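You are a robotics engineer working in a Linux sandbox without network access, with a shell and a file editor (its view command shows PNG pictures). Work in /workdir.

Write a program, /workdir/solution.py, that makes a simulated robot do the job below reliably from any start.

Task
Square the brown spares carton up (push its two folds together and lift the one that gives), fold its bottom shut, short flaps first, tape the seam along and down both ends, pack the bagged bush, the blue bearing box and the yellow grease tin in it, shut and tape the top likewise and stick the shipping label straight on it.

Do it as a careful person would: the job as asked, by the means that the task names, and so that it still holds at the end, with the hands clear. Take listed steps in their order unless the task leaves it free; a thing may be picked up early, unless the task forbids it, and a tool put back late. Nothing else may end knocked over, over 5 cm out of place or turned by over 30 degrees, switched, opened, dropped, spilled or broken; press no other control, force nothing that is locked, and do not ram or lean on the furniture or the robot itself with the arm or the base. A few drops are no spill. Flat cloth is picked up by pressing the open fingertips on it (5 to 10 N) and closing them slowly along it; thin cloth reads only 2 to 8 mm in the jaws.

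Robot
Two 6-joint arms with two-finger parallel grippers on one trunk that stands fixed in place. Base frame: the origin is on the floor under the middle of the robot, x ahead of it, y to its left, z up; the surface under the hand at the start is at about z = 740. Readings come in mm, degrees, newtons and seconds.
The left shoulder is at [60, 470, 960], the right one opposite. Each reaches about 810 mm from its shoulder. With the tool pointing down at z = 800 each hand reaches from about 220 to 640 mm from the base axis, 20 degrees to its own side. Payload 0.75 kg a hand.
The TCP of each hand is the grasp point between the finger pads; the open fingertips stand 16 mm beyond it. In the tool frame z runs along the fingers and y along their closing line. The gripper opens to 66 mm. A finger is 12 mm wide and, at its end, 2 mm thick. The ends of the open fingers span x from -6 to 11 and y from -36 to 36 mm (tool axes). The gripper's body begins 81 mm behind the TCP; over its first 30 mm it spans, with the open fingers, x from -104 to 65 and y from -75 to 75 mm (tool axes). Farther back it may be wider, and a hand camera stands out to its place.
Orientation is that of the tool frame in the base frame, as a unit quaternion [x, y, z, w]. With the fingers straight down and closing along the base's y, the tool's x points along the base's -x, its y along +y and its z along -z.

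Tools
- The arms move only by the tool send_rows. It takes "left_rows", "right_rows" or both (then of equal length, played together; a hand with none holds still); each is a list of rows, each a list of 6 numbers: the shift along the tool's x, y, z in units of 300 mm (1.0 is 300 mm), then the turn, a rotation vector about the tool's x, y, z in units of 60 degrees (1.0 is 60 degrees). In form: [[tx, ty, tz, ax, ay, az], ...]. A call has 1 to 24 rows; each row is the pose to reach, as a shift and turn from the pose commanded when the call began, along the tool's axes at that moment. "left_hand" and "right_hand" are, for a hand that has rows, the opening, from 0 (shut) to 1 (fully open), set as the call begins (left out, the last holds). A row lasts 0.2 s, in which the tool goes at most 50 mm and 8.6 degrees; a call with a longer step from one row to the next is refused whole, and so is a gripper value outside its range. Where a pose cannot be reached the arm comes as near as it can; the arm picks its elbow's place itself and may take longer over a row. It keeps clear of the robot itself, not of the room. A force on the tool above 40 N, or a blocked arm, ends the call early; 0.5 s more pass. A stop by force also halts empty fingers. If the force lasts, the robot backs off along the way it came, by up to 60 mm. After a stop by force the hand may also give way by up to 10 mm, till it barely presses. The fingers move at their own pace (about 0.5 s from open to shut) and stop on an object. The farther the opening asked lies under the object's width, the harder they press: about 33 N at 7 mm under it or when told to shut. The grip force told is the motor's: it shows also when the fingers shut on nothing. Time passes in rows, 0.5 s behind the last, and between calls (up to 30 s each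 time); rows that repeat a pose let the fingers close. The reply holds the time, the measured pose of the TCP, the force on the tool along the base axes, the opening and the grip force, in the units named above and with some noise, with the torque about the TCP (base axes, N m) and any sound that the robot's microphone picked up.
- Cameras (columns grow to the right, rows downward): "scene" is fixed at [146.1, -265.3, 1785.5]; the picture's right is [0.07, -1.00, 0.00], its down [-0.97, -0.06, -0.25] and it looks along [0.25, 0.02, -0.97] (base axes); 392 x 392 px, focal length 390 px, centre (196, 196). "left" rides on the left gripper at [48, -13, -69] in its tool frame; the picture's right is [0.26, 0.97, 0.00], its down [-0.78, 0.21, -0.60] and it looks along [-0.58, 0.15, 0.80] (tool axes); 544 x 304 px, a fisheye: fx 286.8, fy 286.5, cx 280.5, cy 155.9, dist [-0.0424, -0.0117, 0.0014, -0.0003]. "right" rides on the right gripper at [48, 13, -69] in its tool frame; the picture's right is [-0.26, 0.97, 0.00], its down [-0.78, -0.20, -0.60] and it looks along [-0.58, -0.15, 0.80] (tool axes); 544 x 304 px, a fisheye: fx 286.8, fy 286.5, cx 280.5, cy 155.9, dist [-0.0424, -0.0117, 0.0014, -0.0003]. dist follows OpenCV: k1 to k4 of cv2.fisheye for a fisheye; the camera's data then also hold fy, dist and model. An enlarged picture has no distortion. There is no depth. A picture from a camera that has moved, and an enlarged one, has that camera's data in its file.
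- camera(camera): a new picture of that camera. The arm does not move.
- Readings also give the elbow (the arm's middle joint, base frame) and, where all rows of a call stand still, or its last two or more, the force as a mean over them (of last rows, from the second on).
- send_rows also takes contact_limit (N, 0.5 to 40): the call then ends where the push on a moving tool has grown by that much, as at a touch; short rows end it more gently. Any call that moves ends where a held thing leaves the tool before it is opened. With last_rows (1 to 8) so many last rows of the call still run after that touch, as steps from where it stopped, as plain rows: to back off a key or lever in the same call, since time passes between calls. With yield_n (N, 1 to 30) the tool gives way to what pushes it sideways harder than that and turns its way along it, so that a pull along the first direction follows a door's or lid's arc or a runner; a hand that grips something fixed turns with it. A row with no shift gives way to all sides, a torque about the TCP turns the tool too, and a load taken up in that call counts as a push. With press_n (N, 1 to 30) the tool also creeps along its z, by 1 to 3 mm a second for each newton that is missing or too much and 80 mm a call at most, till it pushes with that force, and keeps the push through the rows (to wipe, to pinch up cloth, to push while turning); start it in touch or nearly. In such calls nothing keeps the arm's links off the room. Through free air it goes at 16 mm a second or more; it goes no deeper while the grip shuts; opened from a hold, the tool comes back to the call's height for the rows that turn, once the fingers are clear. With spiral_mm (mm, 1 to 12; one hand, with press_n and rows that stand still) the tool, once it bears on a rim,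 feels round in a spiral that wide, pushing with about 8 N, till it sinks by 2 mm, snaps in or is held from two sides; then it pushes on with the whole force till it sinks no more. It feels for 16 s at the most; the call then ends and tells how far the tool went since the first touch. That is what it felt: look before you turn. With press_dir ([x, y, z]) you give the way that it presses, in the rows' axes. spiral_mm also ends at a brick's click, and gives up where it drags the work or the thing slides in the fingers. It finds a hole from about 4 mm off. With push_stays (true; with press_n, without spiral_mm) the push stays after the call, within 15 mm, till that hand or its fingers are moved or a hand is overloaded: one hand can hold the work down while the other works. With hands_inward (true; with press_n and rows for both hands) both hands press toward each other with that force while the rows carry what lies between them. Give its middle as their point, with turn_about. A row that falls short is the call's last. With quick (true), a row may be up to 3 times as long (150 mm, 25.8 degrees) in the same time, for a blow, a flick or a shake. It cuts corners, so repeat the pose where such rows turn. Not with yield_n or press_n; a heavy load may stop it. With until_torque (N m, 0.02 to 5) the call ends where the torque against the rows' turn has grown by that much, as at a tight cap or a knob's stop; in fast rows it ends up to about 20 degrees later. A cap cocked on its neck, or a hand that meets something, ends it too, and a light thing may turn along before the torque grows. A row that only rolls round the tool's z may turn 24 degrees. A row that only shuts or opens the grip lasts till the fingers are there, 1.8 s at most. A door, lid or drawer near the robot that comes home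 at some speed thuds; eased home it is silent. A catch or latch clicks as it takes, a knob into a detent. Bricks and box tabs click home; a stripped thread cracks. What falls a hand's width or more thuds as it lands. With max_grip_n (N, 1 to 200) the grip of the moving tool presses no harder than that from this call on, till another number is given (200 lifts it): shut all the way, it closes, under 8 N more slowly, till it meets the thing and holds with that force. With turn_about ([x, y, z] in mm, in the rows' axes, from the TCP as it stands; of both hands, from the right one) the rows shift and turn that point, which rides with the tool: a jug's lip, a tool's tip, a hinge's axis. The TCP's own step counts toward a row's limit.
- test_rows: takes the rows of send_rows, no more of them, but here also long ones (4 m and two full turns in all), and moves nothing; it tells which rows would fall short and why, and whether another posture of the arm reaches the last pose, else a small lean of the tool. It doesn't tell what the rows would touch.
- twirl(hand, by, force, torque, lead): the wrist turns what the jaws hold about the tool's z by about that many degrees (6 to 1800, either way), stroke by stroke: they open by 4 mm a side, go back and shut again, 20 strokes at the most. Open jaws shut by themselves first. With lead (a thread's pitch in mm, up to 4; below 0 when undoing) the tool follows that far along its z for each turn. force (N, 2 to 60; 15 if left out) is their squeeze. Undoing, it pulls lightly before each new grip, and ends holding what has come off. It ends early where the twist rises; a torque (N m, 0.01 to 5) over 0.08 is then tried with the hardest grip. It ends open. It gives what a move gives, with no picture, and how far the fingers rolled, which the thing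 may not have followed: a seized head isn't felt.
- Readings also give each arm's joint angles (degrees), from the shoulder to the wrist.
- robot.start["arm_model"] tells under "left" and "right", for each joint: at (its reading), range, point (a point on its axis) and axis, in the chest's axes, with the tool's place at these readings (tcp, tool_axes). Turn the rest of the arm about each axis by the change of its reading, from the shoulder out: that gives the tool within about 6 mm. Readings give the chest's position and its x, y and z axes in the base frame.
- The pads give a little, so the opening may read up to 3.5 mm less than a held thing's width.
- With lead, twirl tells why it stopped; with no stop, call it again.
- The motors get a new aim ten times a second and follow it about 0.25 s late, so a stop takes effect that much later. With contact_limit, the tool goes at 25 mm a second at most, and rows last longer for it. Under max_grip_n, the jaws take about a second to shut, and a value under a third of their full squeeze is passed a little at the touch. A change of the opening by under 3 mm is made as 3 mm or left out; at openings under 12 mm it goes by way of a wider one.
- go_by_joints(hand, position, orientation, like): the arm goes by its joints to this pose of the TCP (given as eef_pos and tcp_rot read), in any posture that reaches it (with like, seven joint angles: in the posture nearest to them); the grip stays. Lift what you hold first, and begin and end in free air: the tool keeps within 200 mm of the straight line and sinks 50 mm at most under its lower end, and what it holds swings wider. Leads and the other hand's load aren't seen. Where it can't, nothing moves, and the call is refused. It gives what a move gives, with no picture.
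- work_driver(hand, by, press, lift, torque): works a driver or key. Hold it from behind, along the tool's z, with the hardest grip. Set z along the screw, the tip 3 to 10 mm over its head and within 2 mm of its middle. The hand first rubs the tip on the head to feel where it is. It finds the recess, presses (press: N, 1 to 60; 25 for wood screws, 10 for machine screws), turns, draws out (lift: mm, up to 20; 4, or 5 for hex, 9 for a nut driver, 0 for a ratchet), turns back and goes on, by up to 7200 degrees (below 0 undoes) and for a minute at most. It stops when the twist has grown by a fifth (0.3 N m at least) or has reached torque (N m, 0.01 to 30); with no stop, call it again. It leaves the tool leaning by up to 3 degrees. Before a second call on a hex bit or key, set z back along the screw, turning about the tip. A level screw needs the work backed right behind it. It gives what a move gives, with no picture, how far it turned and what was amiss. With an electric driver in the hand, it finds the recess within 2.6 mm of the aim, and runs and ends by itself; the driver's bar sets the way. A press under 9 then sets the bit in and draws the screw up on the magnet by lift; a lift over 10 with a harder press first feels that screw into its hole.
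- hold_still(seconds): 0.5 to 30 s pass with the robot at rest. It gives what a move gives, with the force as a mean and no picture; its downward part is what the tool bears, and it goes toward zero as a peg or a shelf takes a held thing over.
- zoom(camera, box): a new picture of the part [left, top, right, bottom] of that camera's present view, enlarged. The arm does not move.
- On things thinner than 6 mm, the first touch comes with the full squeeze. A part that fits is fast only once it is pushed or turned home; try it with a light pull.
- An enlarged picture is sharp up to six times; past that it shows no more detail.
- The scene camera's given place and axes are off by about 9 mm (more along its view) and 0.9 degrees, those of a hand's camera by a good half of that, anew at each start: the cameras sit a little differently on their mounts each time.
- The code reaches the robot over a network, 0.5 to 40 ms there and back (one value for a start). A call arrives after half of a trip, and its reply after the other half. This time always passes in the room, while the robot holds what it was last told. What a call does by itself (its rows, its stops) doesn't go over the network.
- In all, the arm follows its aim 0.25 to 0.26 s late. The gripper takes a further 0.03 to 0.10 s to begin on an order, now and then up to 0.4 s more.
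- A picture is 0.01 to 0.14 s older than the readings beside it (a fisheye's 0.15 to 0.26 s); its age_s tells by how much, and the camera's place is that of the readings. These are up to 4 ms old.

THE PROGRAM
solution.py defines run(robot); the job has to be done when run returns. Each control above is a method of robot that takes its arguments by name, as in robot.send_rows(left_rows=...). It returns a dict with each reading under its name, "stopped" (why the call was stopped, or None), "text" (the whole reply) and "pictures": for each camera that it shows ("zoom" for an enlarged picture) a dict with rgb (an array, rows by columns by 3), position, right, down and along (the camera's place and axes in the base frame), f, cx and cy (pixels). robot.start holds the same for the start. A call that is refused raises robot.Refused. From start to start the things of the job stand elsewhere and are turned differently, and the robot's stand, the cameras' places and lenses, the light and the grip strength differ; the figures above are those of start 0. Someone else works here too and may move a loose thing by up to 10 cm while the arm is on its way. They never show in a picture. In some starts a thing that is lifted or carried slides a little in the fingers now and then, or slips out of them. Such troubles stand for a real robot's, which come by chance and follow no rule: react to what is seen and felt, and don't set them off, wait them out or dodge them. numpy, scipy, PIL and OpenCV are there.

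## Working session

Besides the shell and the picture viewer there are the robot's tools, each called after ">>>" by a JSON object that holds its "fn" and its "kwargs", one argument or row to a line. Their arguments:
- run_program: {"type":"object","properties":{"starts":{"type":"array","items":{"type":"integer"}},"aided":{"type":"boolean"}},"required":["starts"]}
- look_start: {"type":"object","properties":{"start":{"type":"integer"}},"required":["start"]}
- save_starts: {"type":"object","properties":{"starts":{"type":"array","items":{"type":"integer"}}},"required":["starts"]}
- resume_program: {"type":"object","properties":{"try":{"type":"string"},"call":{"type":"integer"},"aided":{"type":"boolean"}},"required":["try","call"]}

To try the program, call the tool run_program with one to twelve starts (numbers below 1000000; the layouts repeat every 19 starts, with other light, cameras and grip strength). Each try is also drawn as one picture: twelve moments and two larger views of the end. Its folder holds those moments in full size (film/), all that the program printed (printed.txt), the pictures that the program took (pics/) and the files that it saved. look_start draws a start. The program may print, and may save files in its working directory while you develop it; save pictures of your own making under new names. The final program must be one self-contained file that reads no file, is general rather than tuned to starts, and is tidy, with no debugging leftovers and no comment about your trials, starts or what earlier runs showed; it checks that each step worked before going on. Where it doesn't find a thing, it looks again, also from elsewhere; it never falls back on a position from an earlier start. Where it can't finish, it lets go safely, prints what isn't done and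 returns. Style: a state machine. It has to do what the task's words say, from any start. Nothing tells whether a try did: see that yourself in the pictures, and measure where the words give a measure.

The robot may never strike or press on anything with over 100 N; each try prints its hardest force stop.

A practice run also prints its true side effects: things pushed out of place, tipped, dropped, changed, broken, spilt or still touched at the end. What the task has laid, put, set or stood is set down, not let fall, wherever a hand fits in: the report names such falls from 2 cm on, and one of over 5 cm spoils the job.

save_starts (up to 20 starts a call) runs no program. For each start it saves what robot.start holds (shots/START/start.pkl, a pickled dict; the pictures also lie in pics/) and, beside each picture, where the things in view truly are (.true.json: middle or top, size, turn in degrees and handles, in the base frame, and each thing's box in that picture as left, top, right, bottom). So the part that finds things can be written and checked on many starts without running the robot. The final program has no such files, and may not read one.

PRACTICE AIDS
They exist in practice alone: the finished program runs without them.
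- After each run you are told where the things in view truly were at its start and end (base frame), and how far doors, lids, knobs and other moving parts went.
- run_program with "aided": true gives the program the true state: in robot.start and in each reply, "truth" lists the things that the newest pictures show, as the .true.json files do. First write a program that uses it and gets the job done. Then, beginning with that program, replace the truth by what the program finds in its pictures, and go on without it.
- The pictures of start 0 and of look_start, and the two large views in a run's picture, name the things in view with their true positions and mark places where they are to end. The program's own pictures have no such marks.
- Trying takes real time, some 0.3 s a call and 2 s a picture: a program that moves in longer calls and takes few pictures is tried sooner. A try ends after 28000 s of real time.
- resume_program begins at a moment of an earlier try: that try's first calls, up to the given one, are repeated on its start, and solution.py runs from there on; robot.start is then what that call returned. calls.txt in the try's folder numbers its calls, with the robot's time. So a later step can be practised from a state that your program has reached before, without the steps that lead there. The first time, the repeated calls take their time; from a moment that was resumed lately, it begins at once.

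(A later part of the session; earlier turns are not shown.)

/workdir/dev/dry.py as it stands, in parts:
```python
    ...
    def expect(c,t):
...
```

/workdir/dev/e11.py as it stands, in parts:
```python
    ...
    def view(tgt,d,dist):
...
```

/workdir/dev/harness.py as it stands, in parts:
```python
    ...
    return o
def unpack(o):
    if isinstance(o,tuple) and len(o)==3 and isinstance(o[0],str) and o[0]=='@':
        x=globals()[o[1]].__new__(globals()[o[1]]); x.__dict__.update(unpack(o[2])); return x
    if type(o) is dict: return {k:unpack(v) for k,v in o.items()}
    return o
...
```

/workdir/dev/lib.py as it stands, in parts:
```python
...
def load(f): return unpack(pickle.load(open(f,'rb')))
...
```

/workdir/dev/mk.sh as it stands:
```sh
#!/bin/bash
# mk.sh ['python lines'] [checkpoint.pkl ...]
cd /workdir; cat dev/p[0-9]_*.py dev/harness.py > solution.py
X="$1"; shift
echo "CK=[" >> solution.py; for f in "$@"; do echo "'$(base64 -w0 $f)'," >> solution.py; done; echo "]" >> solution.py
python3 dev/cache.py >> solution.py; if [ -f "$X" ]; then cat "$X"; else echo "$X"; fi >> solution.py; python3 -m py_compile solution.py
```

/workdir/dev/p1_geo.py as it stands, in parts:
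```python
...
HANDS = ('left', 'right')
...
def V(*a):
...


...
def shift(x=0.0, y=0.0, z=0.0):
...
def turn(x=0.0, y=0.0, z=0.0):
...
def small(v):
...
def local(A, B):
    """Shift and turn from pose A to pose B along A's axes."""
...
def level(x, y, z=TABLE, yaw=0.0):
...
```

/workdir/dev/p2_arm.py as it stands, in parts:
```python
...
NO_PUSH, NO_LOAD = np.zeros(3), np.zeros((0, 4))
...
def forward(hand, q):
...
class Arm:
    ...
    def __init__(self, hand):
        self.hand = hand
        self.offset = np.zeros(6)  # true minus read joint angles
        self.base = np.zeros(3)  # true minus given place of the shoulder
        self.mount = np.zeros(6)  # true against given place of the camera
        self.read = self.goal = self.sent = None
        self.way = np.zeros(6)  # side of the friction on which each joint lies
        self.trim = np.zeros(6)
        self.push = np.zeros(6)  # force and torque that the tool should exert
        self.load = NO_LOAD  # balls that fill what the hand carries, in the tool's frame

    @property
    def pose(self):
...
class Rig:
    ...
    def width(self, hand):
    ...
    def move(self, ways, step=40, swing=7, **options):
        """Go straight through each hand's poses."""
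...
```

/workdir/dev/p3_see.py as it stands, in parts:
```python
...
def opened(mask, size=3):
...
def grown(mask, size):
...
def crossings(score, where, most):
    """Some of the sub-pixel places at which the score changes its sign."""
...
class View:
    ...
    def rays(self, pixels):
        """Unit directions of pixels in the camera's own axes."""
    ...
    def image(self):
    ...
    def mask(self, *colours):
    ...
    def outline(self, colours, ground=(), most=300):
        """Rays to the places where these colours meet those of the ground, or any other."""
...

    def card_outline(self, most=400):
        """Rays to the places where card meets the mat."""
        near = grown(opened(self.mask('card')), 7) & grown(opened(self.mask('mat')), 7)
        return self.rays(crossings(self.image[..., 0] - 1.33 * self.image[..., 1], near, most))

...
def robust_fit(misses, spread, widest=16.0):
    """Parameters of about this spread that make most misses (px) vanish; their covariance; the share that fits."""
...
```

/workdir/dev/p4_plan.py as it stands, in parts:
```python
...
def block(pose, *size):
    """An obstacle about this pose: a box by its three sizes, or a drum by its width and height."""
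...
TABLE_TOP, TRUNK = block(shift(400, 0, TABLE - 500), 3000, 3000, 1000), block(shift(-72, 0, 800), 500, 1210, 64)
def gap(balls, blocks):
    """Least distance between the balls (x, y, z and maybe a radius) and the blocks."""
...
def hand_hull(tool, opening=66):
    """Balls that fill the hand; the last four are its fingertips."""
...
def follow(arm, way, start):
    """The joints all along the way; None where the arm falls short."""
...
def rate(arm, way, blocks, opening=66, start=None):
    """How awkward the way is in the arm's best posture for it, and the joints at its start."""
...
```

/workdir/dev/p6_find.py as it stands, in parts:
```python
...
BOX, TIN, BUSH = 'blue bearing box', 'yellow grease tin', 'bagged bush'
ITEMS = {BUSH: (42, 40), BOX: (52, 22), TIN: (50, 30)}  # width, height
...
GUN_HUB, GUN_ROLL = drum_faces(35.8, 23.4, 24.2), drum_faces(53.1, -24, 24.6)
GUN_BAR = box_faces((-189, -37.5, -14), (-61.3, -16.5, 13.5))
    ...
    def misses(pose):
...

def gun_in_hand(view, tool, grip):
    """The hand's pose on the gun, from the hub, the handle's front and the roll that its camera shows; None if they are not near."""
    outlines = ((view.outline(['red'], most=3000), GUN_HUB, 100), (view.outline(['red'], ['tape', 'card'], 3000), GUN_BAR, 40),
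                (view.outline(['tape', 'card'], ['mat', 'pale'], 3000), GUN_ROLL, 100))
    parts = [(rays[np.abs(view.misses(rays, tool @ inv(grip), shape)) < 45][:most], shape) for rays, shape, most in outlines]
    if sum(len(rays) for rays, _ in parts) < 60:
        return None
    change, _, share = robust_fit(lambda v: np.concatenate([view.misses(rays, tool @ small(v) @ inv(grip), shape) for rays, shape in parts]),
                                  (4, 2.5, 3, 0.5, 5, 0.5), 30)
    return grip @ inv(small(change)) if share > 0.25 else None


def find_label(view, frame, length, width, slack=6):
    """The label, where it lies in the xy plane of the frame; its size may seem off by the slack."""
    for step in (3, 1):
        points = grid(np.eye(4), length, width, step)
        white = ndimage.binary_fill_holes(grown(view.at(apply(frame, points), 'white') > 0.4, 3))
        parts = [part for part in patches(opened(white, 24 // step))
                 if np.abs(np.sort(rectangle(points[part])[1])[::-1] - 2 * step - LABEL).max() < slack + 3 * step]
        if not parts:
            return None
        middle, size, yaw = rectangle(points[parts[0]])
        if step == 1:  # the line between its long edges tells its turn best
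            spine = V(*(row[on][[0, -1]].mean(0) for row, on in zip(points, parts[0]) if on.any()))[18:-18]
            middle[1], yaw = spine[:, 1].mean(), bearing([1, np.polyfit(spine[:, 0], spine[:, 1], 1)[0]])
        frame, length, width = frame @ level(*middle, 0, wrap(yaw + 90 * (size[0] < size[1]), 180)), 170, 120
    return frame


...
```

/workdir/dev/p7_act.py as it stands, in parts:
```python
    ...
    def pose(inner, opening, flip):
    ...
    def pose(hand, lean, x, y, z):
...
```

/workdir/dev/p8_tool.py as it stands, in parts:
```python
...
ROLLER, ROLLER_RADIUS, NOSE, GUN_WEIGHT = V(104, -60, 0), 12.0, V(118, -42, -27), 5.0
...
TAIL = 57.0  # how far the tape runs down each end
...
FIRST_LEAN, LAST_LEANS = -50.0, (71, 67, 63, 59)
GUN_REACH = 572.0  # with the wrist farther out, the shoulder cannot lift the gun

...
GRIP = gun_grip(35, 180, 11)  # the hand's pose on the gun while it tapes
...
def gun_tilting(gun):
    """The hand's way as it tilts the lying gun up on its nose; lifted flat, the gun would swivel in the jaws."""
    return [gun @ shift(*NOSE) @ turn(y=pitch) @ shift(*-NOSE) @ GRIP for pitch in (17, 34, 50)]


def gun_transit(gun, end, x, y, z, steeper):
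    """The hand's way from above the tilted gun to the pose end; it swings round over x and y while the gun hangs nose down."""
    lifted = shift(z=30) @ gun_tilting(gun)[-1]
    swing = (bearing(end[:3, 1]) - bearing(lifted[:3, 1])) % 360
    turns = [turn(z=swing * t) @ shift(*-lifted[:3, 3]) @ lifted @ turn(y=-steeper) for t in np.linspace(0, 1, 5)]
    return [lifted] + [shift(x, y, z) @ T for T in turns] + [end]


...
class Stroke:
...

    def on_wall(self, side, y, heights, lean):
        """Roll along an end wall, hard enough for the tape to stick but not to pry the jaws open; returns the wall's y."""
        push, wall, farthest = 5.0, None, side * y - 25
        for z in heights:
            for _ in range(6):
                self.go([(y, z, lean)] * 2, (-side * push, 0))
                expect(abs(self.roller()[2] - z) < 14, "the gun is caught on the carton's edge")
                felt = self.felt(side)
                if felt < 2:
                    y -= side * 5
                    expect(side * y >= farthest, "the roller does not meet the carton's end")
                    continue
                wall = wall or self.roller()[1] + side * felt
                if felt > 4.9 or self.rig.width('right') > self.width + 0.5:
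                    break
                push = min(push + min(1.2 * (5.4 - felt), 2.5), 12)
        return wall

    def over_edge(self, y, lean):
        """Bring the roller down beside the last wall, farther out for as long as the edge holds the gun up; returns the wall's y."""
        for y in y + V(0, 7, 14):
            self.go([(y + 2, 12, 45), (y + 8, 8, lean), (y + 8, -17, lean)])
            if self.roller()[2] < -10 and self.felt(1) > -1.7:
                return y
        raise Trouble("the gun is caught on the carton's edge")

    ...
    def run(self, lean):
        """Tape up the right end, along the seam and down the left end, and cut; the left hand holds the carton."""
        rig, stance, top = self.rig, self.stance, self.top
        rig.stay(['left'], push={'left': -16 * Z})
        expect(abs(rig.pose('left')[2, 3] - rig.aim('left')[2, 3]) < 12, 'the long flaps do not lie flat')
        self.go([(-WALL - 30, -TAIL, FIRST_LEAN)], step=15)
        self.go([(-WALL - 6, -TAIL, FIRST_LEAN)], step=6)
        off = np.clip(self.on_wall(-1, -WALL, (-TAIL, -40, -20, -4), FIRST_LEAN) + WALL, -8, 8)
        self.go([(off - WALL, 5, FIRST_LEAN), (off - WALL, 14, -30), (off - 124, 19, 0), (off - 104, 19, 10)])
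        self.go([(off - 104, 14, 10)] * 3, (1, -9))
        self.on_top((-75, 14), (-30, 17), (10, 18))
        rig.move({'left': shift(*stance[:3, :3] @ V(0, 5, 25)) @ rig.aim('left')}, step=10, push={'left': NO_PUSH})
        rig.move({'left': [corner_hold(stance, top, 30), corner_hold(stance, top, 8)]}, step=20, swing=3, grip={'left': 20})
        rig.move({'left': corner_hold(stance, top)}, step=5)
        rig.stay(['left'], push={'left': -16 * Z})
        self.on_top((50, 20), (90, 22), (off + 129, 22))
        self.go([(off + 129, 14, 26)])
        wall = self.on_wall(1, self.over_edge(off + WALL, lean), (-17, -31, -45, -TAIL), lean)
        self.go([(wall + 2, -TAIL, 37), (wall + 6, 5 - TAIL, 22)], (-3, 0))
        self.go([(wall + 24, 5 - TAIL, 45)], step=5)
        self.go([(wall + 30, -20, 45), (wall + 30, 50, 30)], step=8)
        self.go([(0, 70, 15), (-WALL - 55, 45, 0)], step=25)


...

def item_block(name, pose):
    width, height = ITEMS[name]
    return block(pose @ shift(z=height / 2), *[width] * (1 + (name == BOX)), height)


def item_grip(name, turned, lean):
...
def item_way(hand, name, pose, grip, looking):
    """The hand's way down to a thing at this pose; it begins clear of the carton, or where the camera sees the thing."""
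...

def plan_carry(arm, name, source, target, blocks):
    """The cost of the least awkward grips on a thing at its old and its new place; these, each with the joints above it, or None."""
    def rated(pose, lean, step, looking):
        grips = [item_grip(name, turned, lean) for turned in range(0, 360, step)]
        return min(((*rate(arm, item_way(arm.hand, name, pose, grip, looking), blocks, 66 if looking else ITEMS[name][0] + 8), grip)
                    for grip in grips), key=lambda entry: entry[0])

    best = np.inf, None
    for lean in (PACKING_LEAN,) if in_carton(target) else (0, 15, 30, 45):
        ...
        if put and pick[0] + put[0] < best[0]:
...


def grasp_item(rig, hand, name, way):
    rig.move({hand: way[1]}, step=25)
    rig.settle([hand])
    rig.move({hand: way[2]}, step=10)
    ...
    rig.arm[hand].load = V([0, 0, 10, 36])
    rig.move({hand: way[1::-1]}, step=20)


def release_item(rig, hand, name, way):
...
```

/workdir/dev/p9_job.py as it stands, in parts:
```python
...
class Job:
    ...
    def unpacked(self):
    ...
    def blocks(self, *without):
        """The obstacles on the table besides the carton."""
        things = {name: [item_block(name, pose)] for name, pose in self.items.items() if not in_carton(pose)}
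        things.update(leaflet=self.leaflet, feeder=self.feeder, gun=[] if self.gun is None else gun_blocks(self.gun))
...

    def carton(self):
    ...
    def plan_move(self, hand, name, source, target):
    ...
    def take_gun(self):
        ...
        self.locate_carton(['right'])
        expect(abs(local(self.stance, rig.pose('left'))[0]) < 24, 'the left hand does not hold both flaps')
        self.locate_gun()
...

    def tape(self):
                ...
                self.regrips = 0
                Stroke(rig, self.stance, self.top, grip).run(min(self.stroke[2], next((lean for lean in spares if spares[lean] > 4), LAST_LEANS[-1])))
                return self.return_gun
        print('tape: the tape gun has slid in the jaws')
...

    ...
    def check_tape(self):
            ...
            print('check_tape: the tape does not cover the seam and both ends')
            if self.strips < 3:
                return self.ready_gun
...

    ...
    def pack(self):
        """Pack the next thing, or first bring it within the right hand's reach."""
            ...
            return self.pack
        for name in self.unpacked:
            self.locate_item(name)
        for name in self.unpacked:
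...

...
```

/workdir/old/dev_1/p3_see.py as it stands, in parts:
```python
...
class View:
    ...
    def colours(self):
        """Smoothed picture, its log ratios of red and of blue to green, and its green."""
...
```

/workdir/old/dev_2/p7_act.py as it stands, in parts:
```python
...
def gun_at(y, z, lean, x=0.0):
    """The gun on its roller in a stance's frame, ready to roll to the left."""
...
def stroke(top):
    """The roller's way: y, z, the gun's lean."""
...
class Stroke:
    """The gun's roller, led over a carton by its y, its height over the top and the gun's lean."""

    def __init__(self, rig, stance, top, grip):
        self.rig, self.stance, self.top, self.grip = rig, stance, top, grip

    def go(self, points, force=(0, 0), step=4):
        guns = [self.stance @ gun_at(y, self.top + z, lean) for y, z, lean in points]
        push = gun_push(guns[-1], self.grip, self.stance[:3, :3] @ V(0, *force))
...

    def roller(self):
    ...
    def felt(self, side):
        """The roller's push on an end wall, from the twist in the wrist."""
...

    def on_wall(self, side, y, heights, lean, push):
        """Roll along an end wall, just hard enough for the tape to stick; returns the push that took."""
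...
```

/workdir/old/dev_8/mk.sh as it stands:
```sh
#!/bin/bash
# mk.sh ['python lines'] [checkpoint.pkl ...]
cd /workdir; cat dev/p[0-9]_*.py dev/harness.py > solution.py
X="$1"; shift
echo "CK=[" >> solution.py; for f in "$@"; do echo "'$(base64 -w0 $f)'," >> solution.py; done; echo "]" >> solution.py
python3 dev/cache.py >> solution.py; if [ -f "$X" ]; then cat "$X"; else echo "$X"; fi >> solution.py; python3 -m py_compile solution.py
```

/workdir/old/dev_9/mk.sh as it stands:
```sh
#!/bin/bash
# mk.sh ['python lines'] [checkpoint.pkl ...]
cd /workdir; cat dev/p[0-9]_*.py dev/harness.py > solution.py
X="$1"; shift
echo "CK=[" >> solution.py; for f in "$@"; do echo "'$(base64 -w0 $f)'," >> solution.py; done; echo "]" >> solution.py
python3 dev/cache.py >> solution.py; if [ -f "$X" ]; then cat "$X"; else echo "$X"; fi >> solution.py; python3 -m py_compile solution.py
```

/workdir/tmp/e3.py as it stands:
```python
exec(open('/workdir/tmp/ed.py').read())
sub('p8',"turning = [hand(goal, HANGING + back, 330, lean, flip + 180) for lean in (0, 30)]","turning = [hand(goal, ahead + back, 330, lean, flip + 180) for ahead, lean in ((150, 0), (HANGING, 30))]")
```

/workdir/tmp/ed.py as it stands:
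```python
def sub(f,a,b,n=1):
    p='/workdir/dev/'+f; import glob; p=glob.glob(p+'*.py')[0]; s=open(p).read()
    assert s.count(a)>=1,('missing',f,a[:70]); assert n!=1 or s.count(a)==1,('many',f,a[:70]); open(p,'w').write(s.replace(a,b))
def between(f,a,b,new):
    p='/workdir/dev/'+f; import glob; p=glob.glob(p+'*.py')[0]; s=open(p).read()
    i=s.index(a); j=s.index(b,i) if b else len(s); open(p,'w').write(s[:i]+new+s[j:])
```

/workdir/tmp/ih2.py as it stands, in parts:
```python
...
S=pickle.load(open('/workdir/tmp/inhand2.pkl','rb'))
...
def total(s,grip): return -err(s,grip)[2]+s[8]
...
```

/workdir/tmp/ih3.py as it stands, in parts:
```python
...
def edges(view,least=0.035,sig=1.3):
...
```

View /workdir/tmp/a.png

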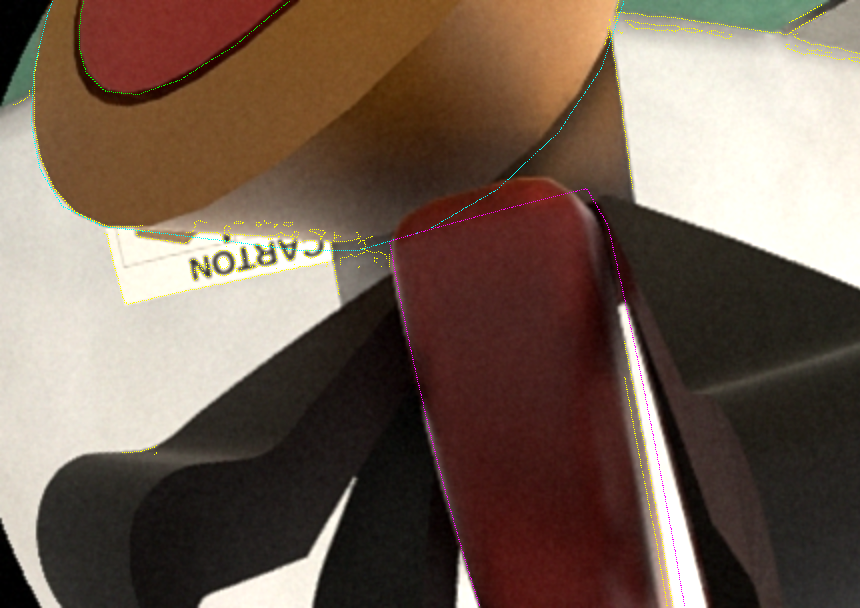

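```bash
cd /workdir; cat > tmp/e1.py <<'EOF'
exec(open('/workdir/tmp/ed.py').read())
sub('p3','''    def card_outline(self''','''    def edges(self, where):
        """Rays to the places within the mask at which the picture changes steeply, whatever its colours."""
        gy, gx = np.gradient(cv2.GaussianBlur(np.log(self.image + 6).astype(np.float32), (0, 0), 1.3), axis=(0, 1))
        (gyy, gxy), gxx = np.gradient(gy, axis=(0, 1)), np.gradient(gx, axis=1)
        bend = (gx * gx * gxx + 2 * gx * gy * gxy + gy * gy * gyy).sum(2)
        return self.rays(crossings(bend, where & (norm(np.hypot(gx, gy), axis=2) > 0.045), 3000))

    def card_outline(self''')
between('p6','def gun_in_hand','def find_label','''def gun_in_hand(view, tool, grip):
    """The hand's pose on the gun, from the hub, the handle's front and the roll that its camera shows; None if they are not near."""
    def fit(swivel, widest):
        start = grip @ turn(y=swivel)
        change, _, share = robust_fit(lambda v: np.concatenate([view.misses(rays, tool @ small(v) @ inv(start), shape) for rays, shape in parts]),
                                      (4, 2.5, 3, 0.5, 5, 0.5), widest)
        return share, start @ inv(small(change))

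    ground = opened(view.mask('mat', 'pale'))
    fingers = opened(view.image.max(2) < 0.42 * np.median(view.image[ground, 1] if ground.any() else 100))
    shiny = view.edges(grown(ground, 7) & ~grown(fingers | opened(view.mask('red')), 9))
    outlines = ((view.outline(['red'], most=3000), GUN_HUB, 80), (view.outline(['red'], ['tape', 'card'], 3000), GUN_BAR, 30),
                (view.outline(['tape', 'card'], ['mat', 'pale'], 3000), GUN_ROLL, 60), (shiny, GUN_ROLL, 160))
    parts = [(rays[np.abs(view.misses(rays, tool @ inv(grip), shape)) < 45][:most], shape) for rays, shape, most in outlines]
    if sum(len(rays) for rays, _ in parts[:3]) < 50:
        return None
    share, found = max([fit(0, 30)] + [fit(swivel, 4) for swivel in range(-3, 10, 3)], key=lambda entry: entry[0])
    return found if share > 0.22 else None


''')
sub('p8','''    """The hand's way as it tilts the lying gun up on its nose; lifted flat, the gun would swivel in the jaws."""
    return [gun @ shift(*NOSE) @ turn(y=pitch) @ shift(*-NOSE) @ GRIP for pitch in (17, 34, 50)]''',
'''    """The hand's way as it tilts the lying gun up, bearing on its nose; lifted flat, the gun would swivel in the jaws."""
    return [shift(z=-sink) @ gun @ shift(*NOSE) @ turn(y=pitch) @ shift(*-NOSE) @ GRIP for pitch, sink in ((17, 3), (34, 6), (50, 8))]''')
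sub('p8','lifted = shift(z=30) @ gun_tilting(gun)[-1]','lifted = shift(z=36) @ gun_tilting(gun)[-1]')
between('p8','    def on_wall','    def over_edge','''    def on_wall(self, side, y, heights, lean):
        """Roll along an end wall, hard enough for the tape to stick but not to pry the jaws open; returns the wall's y."""
        push, wall, farthest = 6.0, None, side * y - 25
        for z in heights:
            for _ in range(6):
                self.go([(y, z, lean)] * 2, (-side * push, 0))
                felt, (_, reached, height) = self.felt(side), self.roller()
                if wall and side * (wall - reached) > 10 and height > -4:
                    return wall  # it has rolled over the edge
                expect(abs(height - z) < 14, "the gun is caught on the carton's edge")
                if felt < 2 and side * y > farthest:
                    y -= side * 5
                    continue
                expect(wall or felt >= 2, "the roller does not meet the carton's end")
                wall = wall or reached + side * felt
                if felt > 4.9 or push > 11 or push > 7 and self.rig.width('right') > self.width + 0.5:
                    break
                push += min(1.2 * (5.4 - felt), 2.5)
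        expect(wall, "the roller does not meet the carton's end")
        return wall

''')
sub('p8','(-TAIL, -40, -20, -4), FIRST_LEAN','(-TAIL, -40, -23, -7), FIRST_LEAN')
sub('p8','''    def __init__(self, rig, stance, top, grip):
        self.rig, self.stance, self.top, self.grip = rig, stance, top, grip
''','''    def __init__(self, rig, stance, top, grip, beside):
        self.rig, self.stance, self.top, self.grip, self.beside = rig, stance, top, grip, shift(beside)
''')
sub('p8','guns = [self.stance @ gun_at(y, self.top + z, lean) for y, z, lean in points]','guns = [self.stance @ self.beside @ gun_at(y, self.top + z, lean) for y, z, lean in points]')
sub('p8',"GUN_REACH = 572.0","STRIPS = (2.5, 7.5, -2.5, 2.5, 11.0)  # how far beyond the seam the roller is led for the first strip, and for those that mend it\nGUN_REACH = 572.0")
sub('p9','''                Stroke(rig, self.stance, self.top, grip).run(min(self.stroke[2], next((lean for lean in spares if spares[lean] > 4), LAST_LEANS[-1])))
''','''                lean = min(self.stroke[2], next((lean for lean in spares if spares[lean] > 4), LAST_LEANS[-1]))
                Stroke(rig, self.stance, self.top, grip, STRIPS[self.strips]).run(lean)
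''')
sub('p9','if self.strips < 3:','if self.strips < len(STRIPS):')
sub('p9',"rig.pose('left'))[0]) < 24","rig.pose('left'))[0]) < 17")
# things to pack
sub('p8','''def plan_carry(arm, name, source, target, blocks):''','''def plan_carry(arm, name, source, target, blocks):''')
EOF
python3 tmp/e1.py; grep -n "def fold_long_flaps" -B22 -A32 dev/p7_act.py
```

```text
391-        way = [pose(point, 66, flip) for point in [points[0] + 35 * Z] + points[1:]]
392-        way += [pose(V(0, side * (END + room - opening - 1), top - 2 * CARD - depth), opening, flip)
393-                for opening, room, depth in ((66, 4, 15), (48, 3, 26), (30, 1, 28), (11, 0, 28))]
394-        return way + [way[-2], shift(z=140) @ way[-2]]
395-
396-    option, q = choose(rig.arm['right'], make, [(1,), (-1,)], blocks)
397-    way = make(*option)
398-    travel(rig, 'right', q, blocks + [carton_block(stance, top + 33)] + upright_flaps(stance, top))
399-    rig.grip({'right': 66}, 2)
400-    rig.move({'right': way[1:5]}, step=10, push={'right': -5 * Z})
401-    show(rig, 'down', ['right'])  # DEV
402-    for T, opening, force in zip(way[5:8], (48, 30, 0), (5, 2, 0)):
403-        with suppress(Trouble):  # a flap that gives in the jaws counts as a lost load
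404-            rig.move({'right': T}, step=6, grip={'right': opening}, push={'right': -force * Z})
405-    if rig.width('right') > 12:
406-        rig.grip({'right': 0})
407-    show(rig, 'pinch', ['right'])  # DEV
408-    pinched = rig.width('right')
409-    rig.move({'right': way[8:]}, step=20, grip={'right': 40})
410-    expect(4.5 < pinched < 13, 'the short flap was not pinched to its wall')
411-
412-
413:def fold_long_flaps(rig, stance, top, blocks):
414-    """Lay both long flaps over at once, so that their pushes cancel; the left hand ends holding both down."""
415-    hinge = V(WIDTH / 2 + 8, top + 3)  # about which the fingertips swing
416-
417-    def radius(fold):
418-        return np.interp(fold, [0, 35, 90], [68, 64, 72])
419-
420-    def pose(hand, lean, x, y, z):
421-        return stance @ tips_at(V(x, y, z), V(0, -SIDE[hand] * sin(lean), -cos(lean)), SIDE[hand] * X)
422-
423-    def on_flap(hand, lean, fold):
424-        x, z = hinge + radius(fold) * V(-sin(fold), cos(fold))
425-        return pose(hand, lean, SIDE[hand] * x, 30 - SIDE[hand] * 20, z)
426-
427-    def handover(lean):
428-        return [on_flap('left', lean, fold) for fold in (70, 50, 30)] + [
429-            pose('left', lean, x, y, top + z) for x, y, z in ((50, 70, 95), (14, 85, 80), (14, 85, 30), (0, 85, 3))]
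430-
431-    def make(hand, lean):
432-        way = [on_flap(hand, lean, fold) for fold in (-16, 10, 30, 50, 70, 90)]
433-        return [shift(*stance[:3, 1] * SIDE[hand] * 20 + 55 * Z) @ way[0]] + way + (handover(lean) if hand == 'left' else [])
434-
435-    def reached(hand):
436-        """The flap's angle; less where the fingertips have slid toward its hinge."""
437-        x, _, z = apply(inv(stance) @ rig.pose(hand), V(3, 0, 16))
438-        arm = V(z - hinge[1], hinge[0] - SIDE[hand] * x)
439-        return bearing(arm) - 1.2 * max(0, radius(bearing(arm)) - 12 - norm(arm))
440-
441-    leans, joints = choose_both(rig, make, {'left': (43, 48, 55), 'right': (48, 55)}, blocks)
442-    rig.grip(dict.fromkeys(HANDS, 0), 2)
443-    for hand in HANDS:
444-        travel(rig, hand, joints[hand], blocks + [carton_block(stance, top + FLAP)])
445-    rig.move({hand: on_flap(hand, leans[hand], -16) for hand in HANDS})
```

```bash
cd /workdir; sed -n 445,470p dev/p7_act.py; grep -h " L \[" runs/09[14]_start*/log.txt | grep -F "[-165.7" | sed 's/.* L //' | awk '{print $1,$2}' | tr -d '[' | awk '{printf "%s ", $1}'; echo; grep -h -B6 "a long flap does not" runs/094_start*/log.txt | cut -c1-200
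```

```text
    rig.move({hand: on_flap(hand, leans[hand], -16) for hand in HANDS})
    fold, extra = -5, dict.fromkeys(HANDS, 0.0)  # the inward force that each soft arm needs besides, to keep up
    for _ in range(16):
        goal = min(fold + 15, 90)
        force = 4.5 + goal / 30
        rig.move({hand: [on_flap(hand, leans[hand], goal)] * 2 for hand in HANDS}, step=10, push={
            hand: stance[:3, :3] @ V(-side * (force * cos(goal) + extra[hand]), 0, -force * sin(goal) - 3 * cos(goal)) for hand, side in SIDE.items()})
        fold = min(map(reached, HANDS))
        say('   long %.0f -> %.0f %.0f' % (goal, *map(reached, HANDS)), 'extra', V(*extra.values()), *[apply(inv(stance) @ rig.pose(h), V(3, 0, 16)) - top * Z for h in HANDS])  # DEV
        if goal == 90 and fold > 85:
            break
        for hand, side in SIDE.items():
            extra[hand] = np.clip(extra[hand] + side * (rig.pose(hand) - rig.aim(hand))[:3, 3] @ stance[:3, 0] / 10, -3, 6)
    expect(fold > 85, 'a long flap does not go down')
    show(rig, 'longs')  # DEV
    way = handover(leans['left'])
    rig.move({'left': way[:5]}, step=25, push={'left': NO_PUSH})
    rig.move({'left': way[4:5] * 2 + way[5:6]}, step=12, grip={'left': 66}, push={'left': -1.5 * stance[:3, 0]})
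    rig.move({'left': way[6]}, step=8, push={'left': -4 * Z})
    rig.stay(['left'], push={'left': -12 * Z})
    rig.move({'right': shift(*stance[:3, :3] @ V(-50, -50, 80)) @ rig.aim('right')}, push={'right': NO_PUSH})
    show(rig, 'hold')  # DEV
    x, _, z = (inv(stance) @ (rig.pose('left') - rig.aim('left')))[:3, 3]
    expect(abs(x) < 20 and abs(z) < 9, 'the long flaps do not lie flat')
2. 12. 4. 2. -1. 5. -3. -3. 1. 0. -0. 1. 9. 4. 2. 1. -1. 2. -0. 7. 1. 2. -4. 1. -23. 3. 3. 2. 2. -3. 0. 7. 2. 2. 1. 4. -1. 6. 2. 
   long 84 -> 68 74 extra [ 4.8 -2. ] [33.7 10.2 26.4] [-18.4  47.1  24.6]
   long 83 -> 69 74 extra [ 5.9 -2.4] [33.6  9.9 26.2] [-18.5  46.2  24.3]
   long 84 -> 69 74 extra [ 6.  -2.7] [33.5  9.9 25.7] [-18.5  46.2  24.3]
   long 84 -> 69 74 extra [ 6. -3.] [33.3  9.7 26.1] [-18.9  46.3  23.9]
   long 84 -> 69 74 extra [ 6. -3.] [33.3  9.7 26.1] [-18.9  46.3  23.9]
   long 84 -> 69 74 extra [ 6. -3.] [33.3  9.7 26.1] [-18.9  46.3  23.9]
TROUBLE fold_longs a long flap does not go down | expect:117 < fold_long_flaps:1568 < fold_longs:2358
--
   long 88 -> 73 92 extra [6.  0.8] [33.7  8.  21.3] [-24.3  47.3   1.1]
   long 88 -> 73 92 extra [6. 1.] [32.5  8.1 21.3] [-24.3  47.3   1.1]
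   long 88 -> 73 92 extra [6.  1.3] [32.5  8.1 21.3] [-24.3  47.3   1.1]
   long 88 -> 73 91 extra [6.  1.6] [32.5  8.1 21.3] [-24.1  47.5   1.3]
   long 88 -> 73 91 extra [6.  1.8] [32.5  8.1 21.3] [-24.1  47.5   1.3]
   long 88 -> 73 91 extra [6.  2.1] [32.5  8.1 21.3] [-24.1  47.5   1.3]
TROUBLE fold_longs a long flap does not go down | expect:117 < fold_long_flaps:1568 < fold_longs:2358
```

```bash
cd /workdir; cat > tmp/e1.py <<'EOF'
exec(open('/workdir/tmp/ed.py').read())
sub('p2','''        self.load = NO_LOAD  # balls that fill what the hand carries, in the tool's frame
''','''        self.load = NO_LOAD  # balls that fill what the hand carries, in the tool's frame
        self.failed = []  # poses in which a grasp has come to nothing
''')
between('p8','    def rated(pose, lean, step, looking):','    best = np.inf, None','''    def judged(pose, grip, looking):
        """Near its trunk, the robot holds a hand back by the joints' readings."""
        way, opening = item_way(arm.hand, name, pose, grip, looking), 66 if looking else ITEMS[name][0] + 8
        cost, q = rate(arm, way, blocks, opening)
        if q is None or min(gap(hand_hull(forward(arm.hand, p), opening), [TRUNK]) for p in follow(arm, way, q)) < 8:
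            return np.inf, None, grip
        return cost + 100 * sum(norm(local(T, way[2])) < 25 for T in arm.failed), q, grip

    def rated(pose, lean, step, looking):
        return min((judged(pose, item_grip(name, turned, lean), looking) for turned in range(0, 360, step)), key=lambda entry: entry[0])

''')
sub('p8','''def grasp_item(rig, hand, name, way):
''','''def grasp_item(rig, hand, name, way):
    rig.arm[hand].failed.append(way[2])
''')
sub('p8','''    rig.move({hand: way[1::-1]}, step=20)
''','''    rig.move({hand: way[1::-1]}, step=20)
    rig.arm[hand].failed.pop()
''')
sub('p9','''        for name in self.unpacked:
            if self.plan_move('right', name''','''        for name in self.unpacked[::-1 if self.troubles['pack'] > 2 else 1]:
            if self.plan_move('right', name''')
EOF
python3 tmp/e1.py; sed -i 's/^def unpack(o):/Arm.failed=[]\ndef unpack(o):/' dev/harness.py; dev/mk.sh 'CACHE=False'; python3 - <<'EOF'
exec(open('/workdir/tmp/ih2.py').read())
import time
t=time.time(); e=[]
for s in S[::4]:
    g=gun_in_hand(load(s[2]),s[3],GRIP); e.append(total(s,g))
print(np.round(e),time.time()-t)
job=unpack(pickle.load(open('/workdir/runs/094_start31/ck_404_pack.pkl','rb'))[1])
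job.items[BUSH]=level(214,58)
for hand in HANDS: print(job.plan_move(hand,BUSH,job.items[BUSH],level(280,0))[0], plan_carry(job.rig.arm[hand],BUSH,job.items[BUSH],level(280,0),job.carton()+job.blocks(BUSH,BOX))[0])
for hand in HANDS: print(job.plan_move(hand,BOX,job.items[BOX],level(300,20))[0])
EOF
```

```text
[-2. -0. -3. -3.  1. -5. -2.  5. -6.  8.  1. -3.  1.  4. -3. -2.  5.  1. -5. -3.  1.] 30.00174379348755
CARRY left bagged bush 999
CARRY left bagged bush 39 [  57.   31.   86.    9.   74. -128.] [ 71.  36.  76. -20.  65.  77.]
inf 39.02235622280661
CARRY right bagged bush 999
CARRY right bagged bush 48 [  65.   53.   44.    9.   88. -116.] [ 72.  36.  76. -20.  62.  79.]
inf 47.60504191467416
CARRY left blue bearing box 999
inf
CARRY right blue bearing box 999
inf
```

```bash
cd /workdir; grep -n "sweep = np.vstack(\[squaring_sweep" -A18 dev/p9_job.py | cut -c1-190; cat > tmp/e1.py <<'EOF'
exec(open('/workdir/tmp/ed.py').read())
sub('p8','''def item_block(name, pose):
    width, height = ITEMS[name]
    return block(pose @ shift(z=height / 2), *[width] * (1 + (name == BOX)), height)''','''def item_block(name, pose, slack=0):
    width, height = V(*ITEMS[name]) - V(2 * slack, slack)
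    return block(pose @ shift(z=height / 2), *[width] * (1 + (name == BOX)), height)''')
sub('p9','''        """The obstacles on the table besides the carton."""
        things = {name: [item_block(name, pose)] for''','''        """The obstacles on the table besides the carton. Where nothing else will do, the fingers may brush the things to pack."""
        slack = 5 * min(2, self.troubles['pack'] + self.troubles['make_room'])
        things = {name: [item_block(name, pose, slack)] for''')
EOF
python3 tmp/e1.py; dev/mk.sh 'CACHE=False'; python3 - <<'EOF'
exec(open('/workdir/dev/lib.py').read())
job=unpack(pickle.load(open('/workdir/runs/094_start31/ck_404_pack.pkl','rb'))[1])
job.items[BUSH]=level(214,58); print(job.troubles)
for k in (1,2):
  job.troubles['pack']=k
  for name in (BUSH,BOX):
    for hand in HANDS: job.plan_move(hand,name,job.items[name],level(280,0))[0]
EOF
```

```text
274:        sweep = np.vstack([squaring_sweep(goal, self.slide), drag_sweep(self.place, goal), work_room(self.work)])
275-        if gap(squaring_sweep(goal, self.slide), gun_blocks(self.gun)) < ELBOW_ROOM or not self.plan_taping(self.gun, self.work):
276-            self.locate_gun()
277-            return self.set_gun_handy(self.work, sweep, self.make_room)
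278-        for name, pose in self.items.items():
279-            in_the_way = gap(sweep, [item_block(name, pose)]) < ELBOW_ROOM
280-            if in_the_way or self.walled_in(name):
281-                self.locate_item(name)
282-                if self.set_aside(name, sweep, True) or self.set_aside(name, sweep, False):
283-                    return self.make_room
284-                expect(not in_the_way, f'the {name} cannot be moved')
285-        if np.array_equal(goal, self.place):
286-            return self.square
287-        before, goal = self.place, drag_flat(self.rig, self.place, goal, self.blocks())
288-        self.locate_flat()
289-        expect(norm(self.place - goal) < max(norm(before - goal) - 2, 8), 'the flat carton does not follow the hand')
290-        return self.make_room
291-
292-    # ------------------------------------------------------------ states: the carton
Counter({'pack': 2})
CARRY left bagged bush 112 [  57.   31.   86.    9.   74. -128.] [ 71.  36.  76. -20.  65.  77.]
CARRY right bagged bush 121 [  65.   53.   44.    9.   88. -116.] [ 72.  36.  76. -20.  62.  79.]
CARRY left blue bearing box 999
CARRY right blue bearing box 999
CARRY left bagged bush 82 [  57.   31.   86.    9.   74. -128.] [ 71.  36.  76. -20.  65.  77.]
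CARRY right bagged bush 91 [  65.   53.   44.    9.   88. -116.] [ 72.  36.  76. -20.  62.  79.]
CARRY left blue bearing box 109 [  53.   31.   86.    4.   77. -149.] [ 71.  37.  77. -20.  64.  78.]
CARRY right blue bearing box 999
```

```bash
cd /workdir; mkdir -p old/dev_10; cp dev/*.py dev/*.sh old/dev_10/; dev/mk.sh 'CACHE=False'; timeout 400 python3 dev/dry.py 12,10,15 | grep "END\|TROUBLE\|Error" | cut -c1-200
```

```text
END t 908 calls 590 [] {}
END t 869 calls 538 [] {}
END t 915 calls 589 [] {}
```

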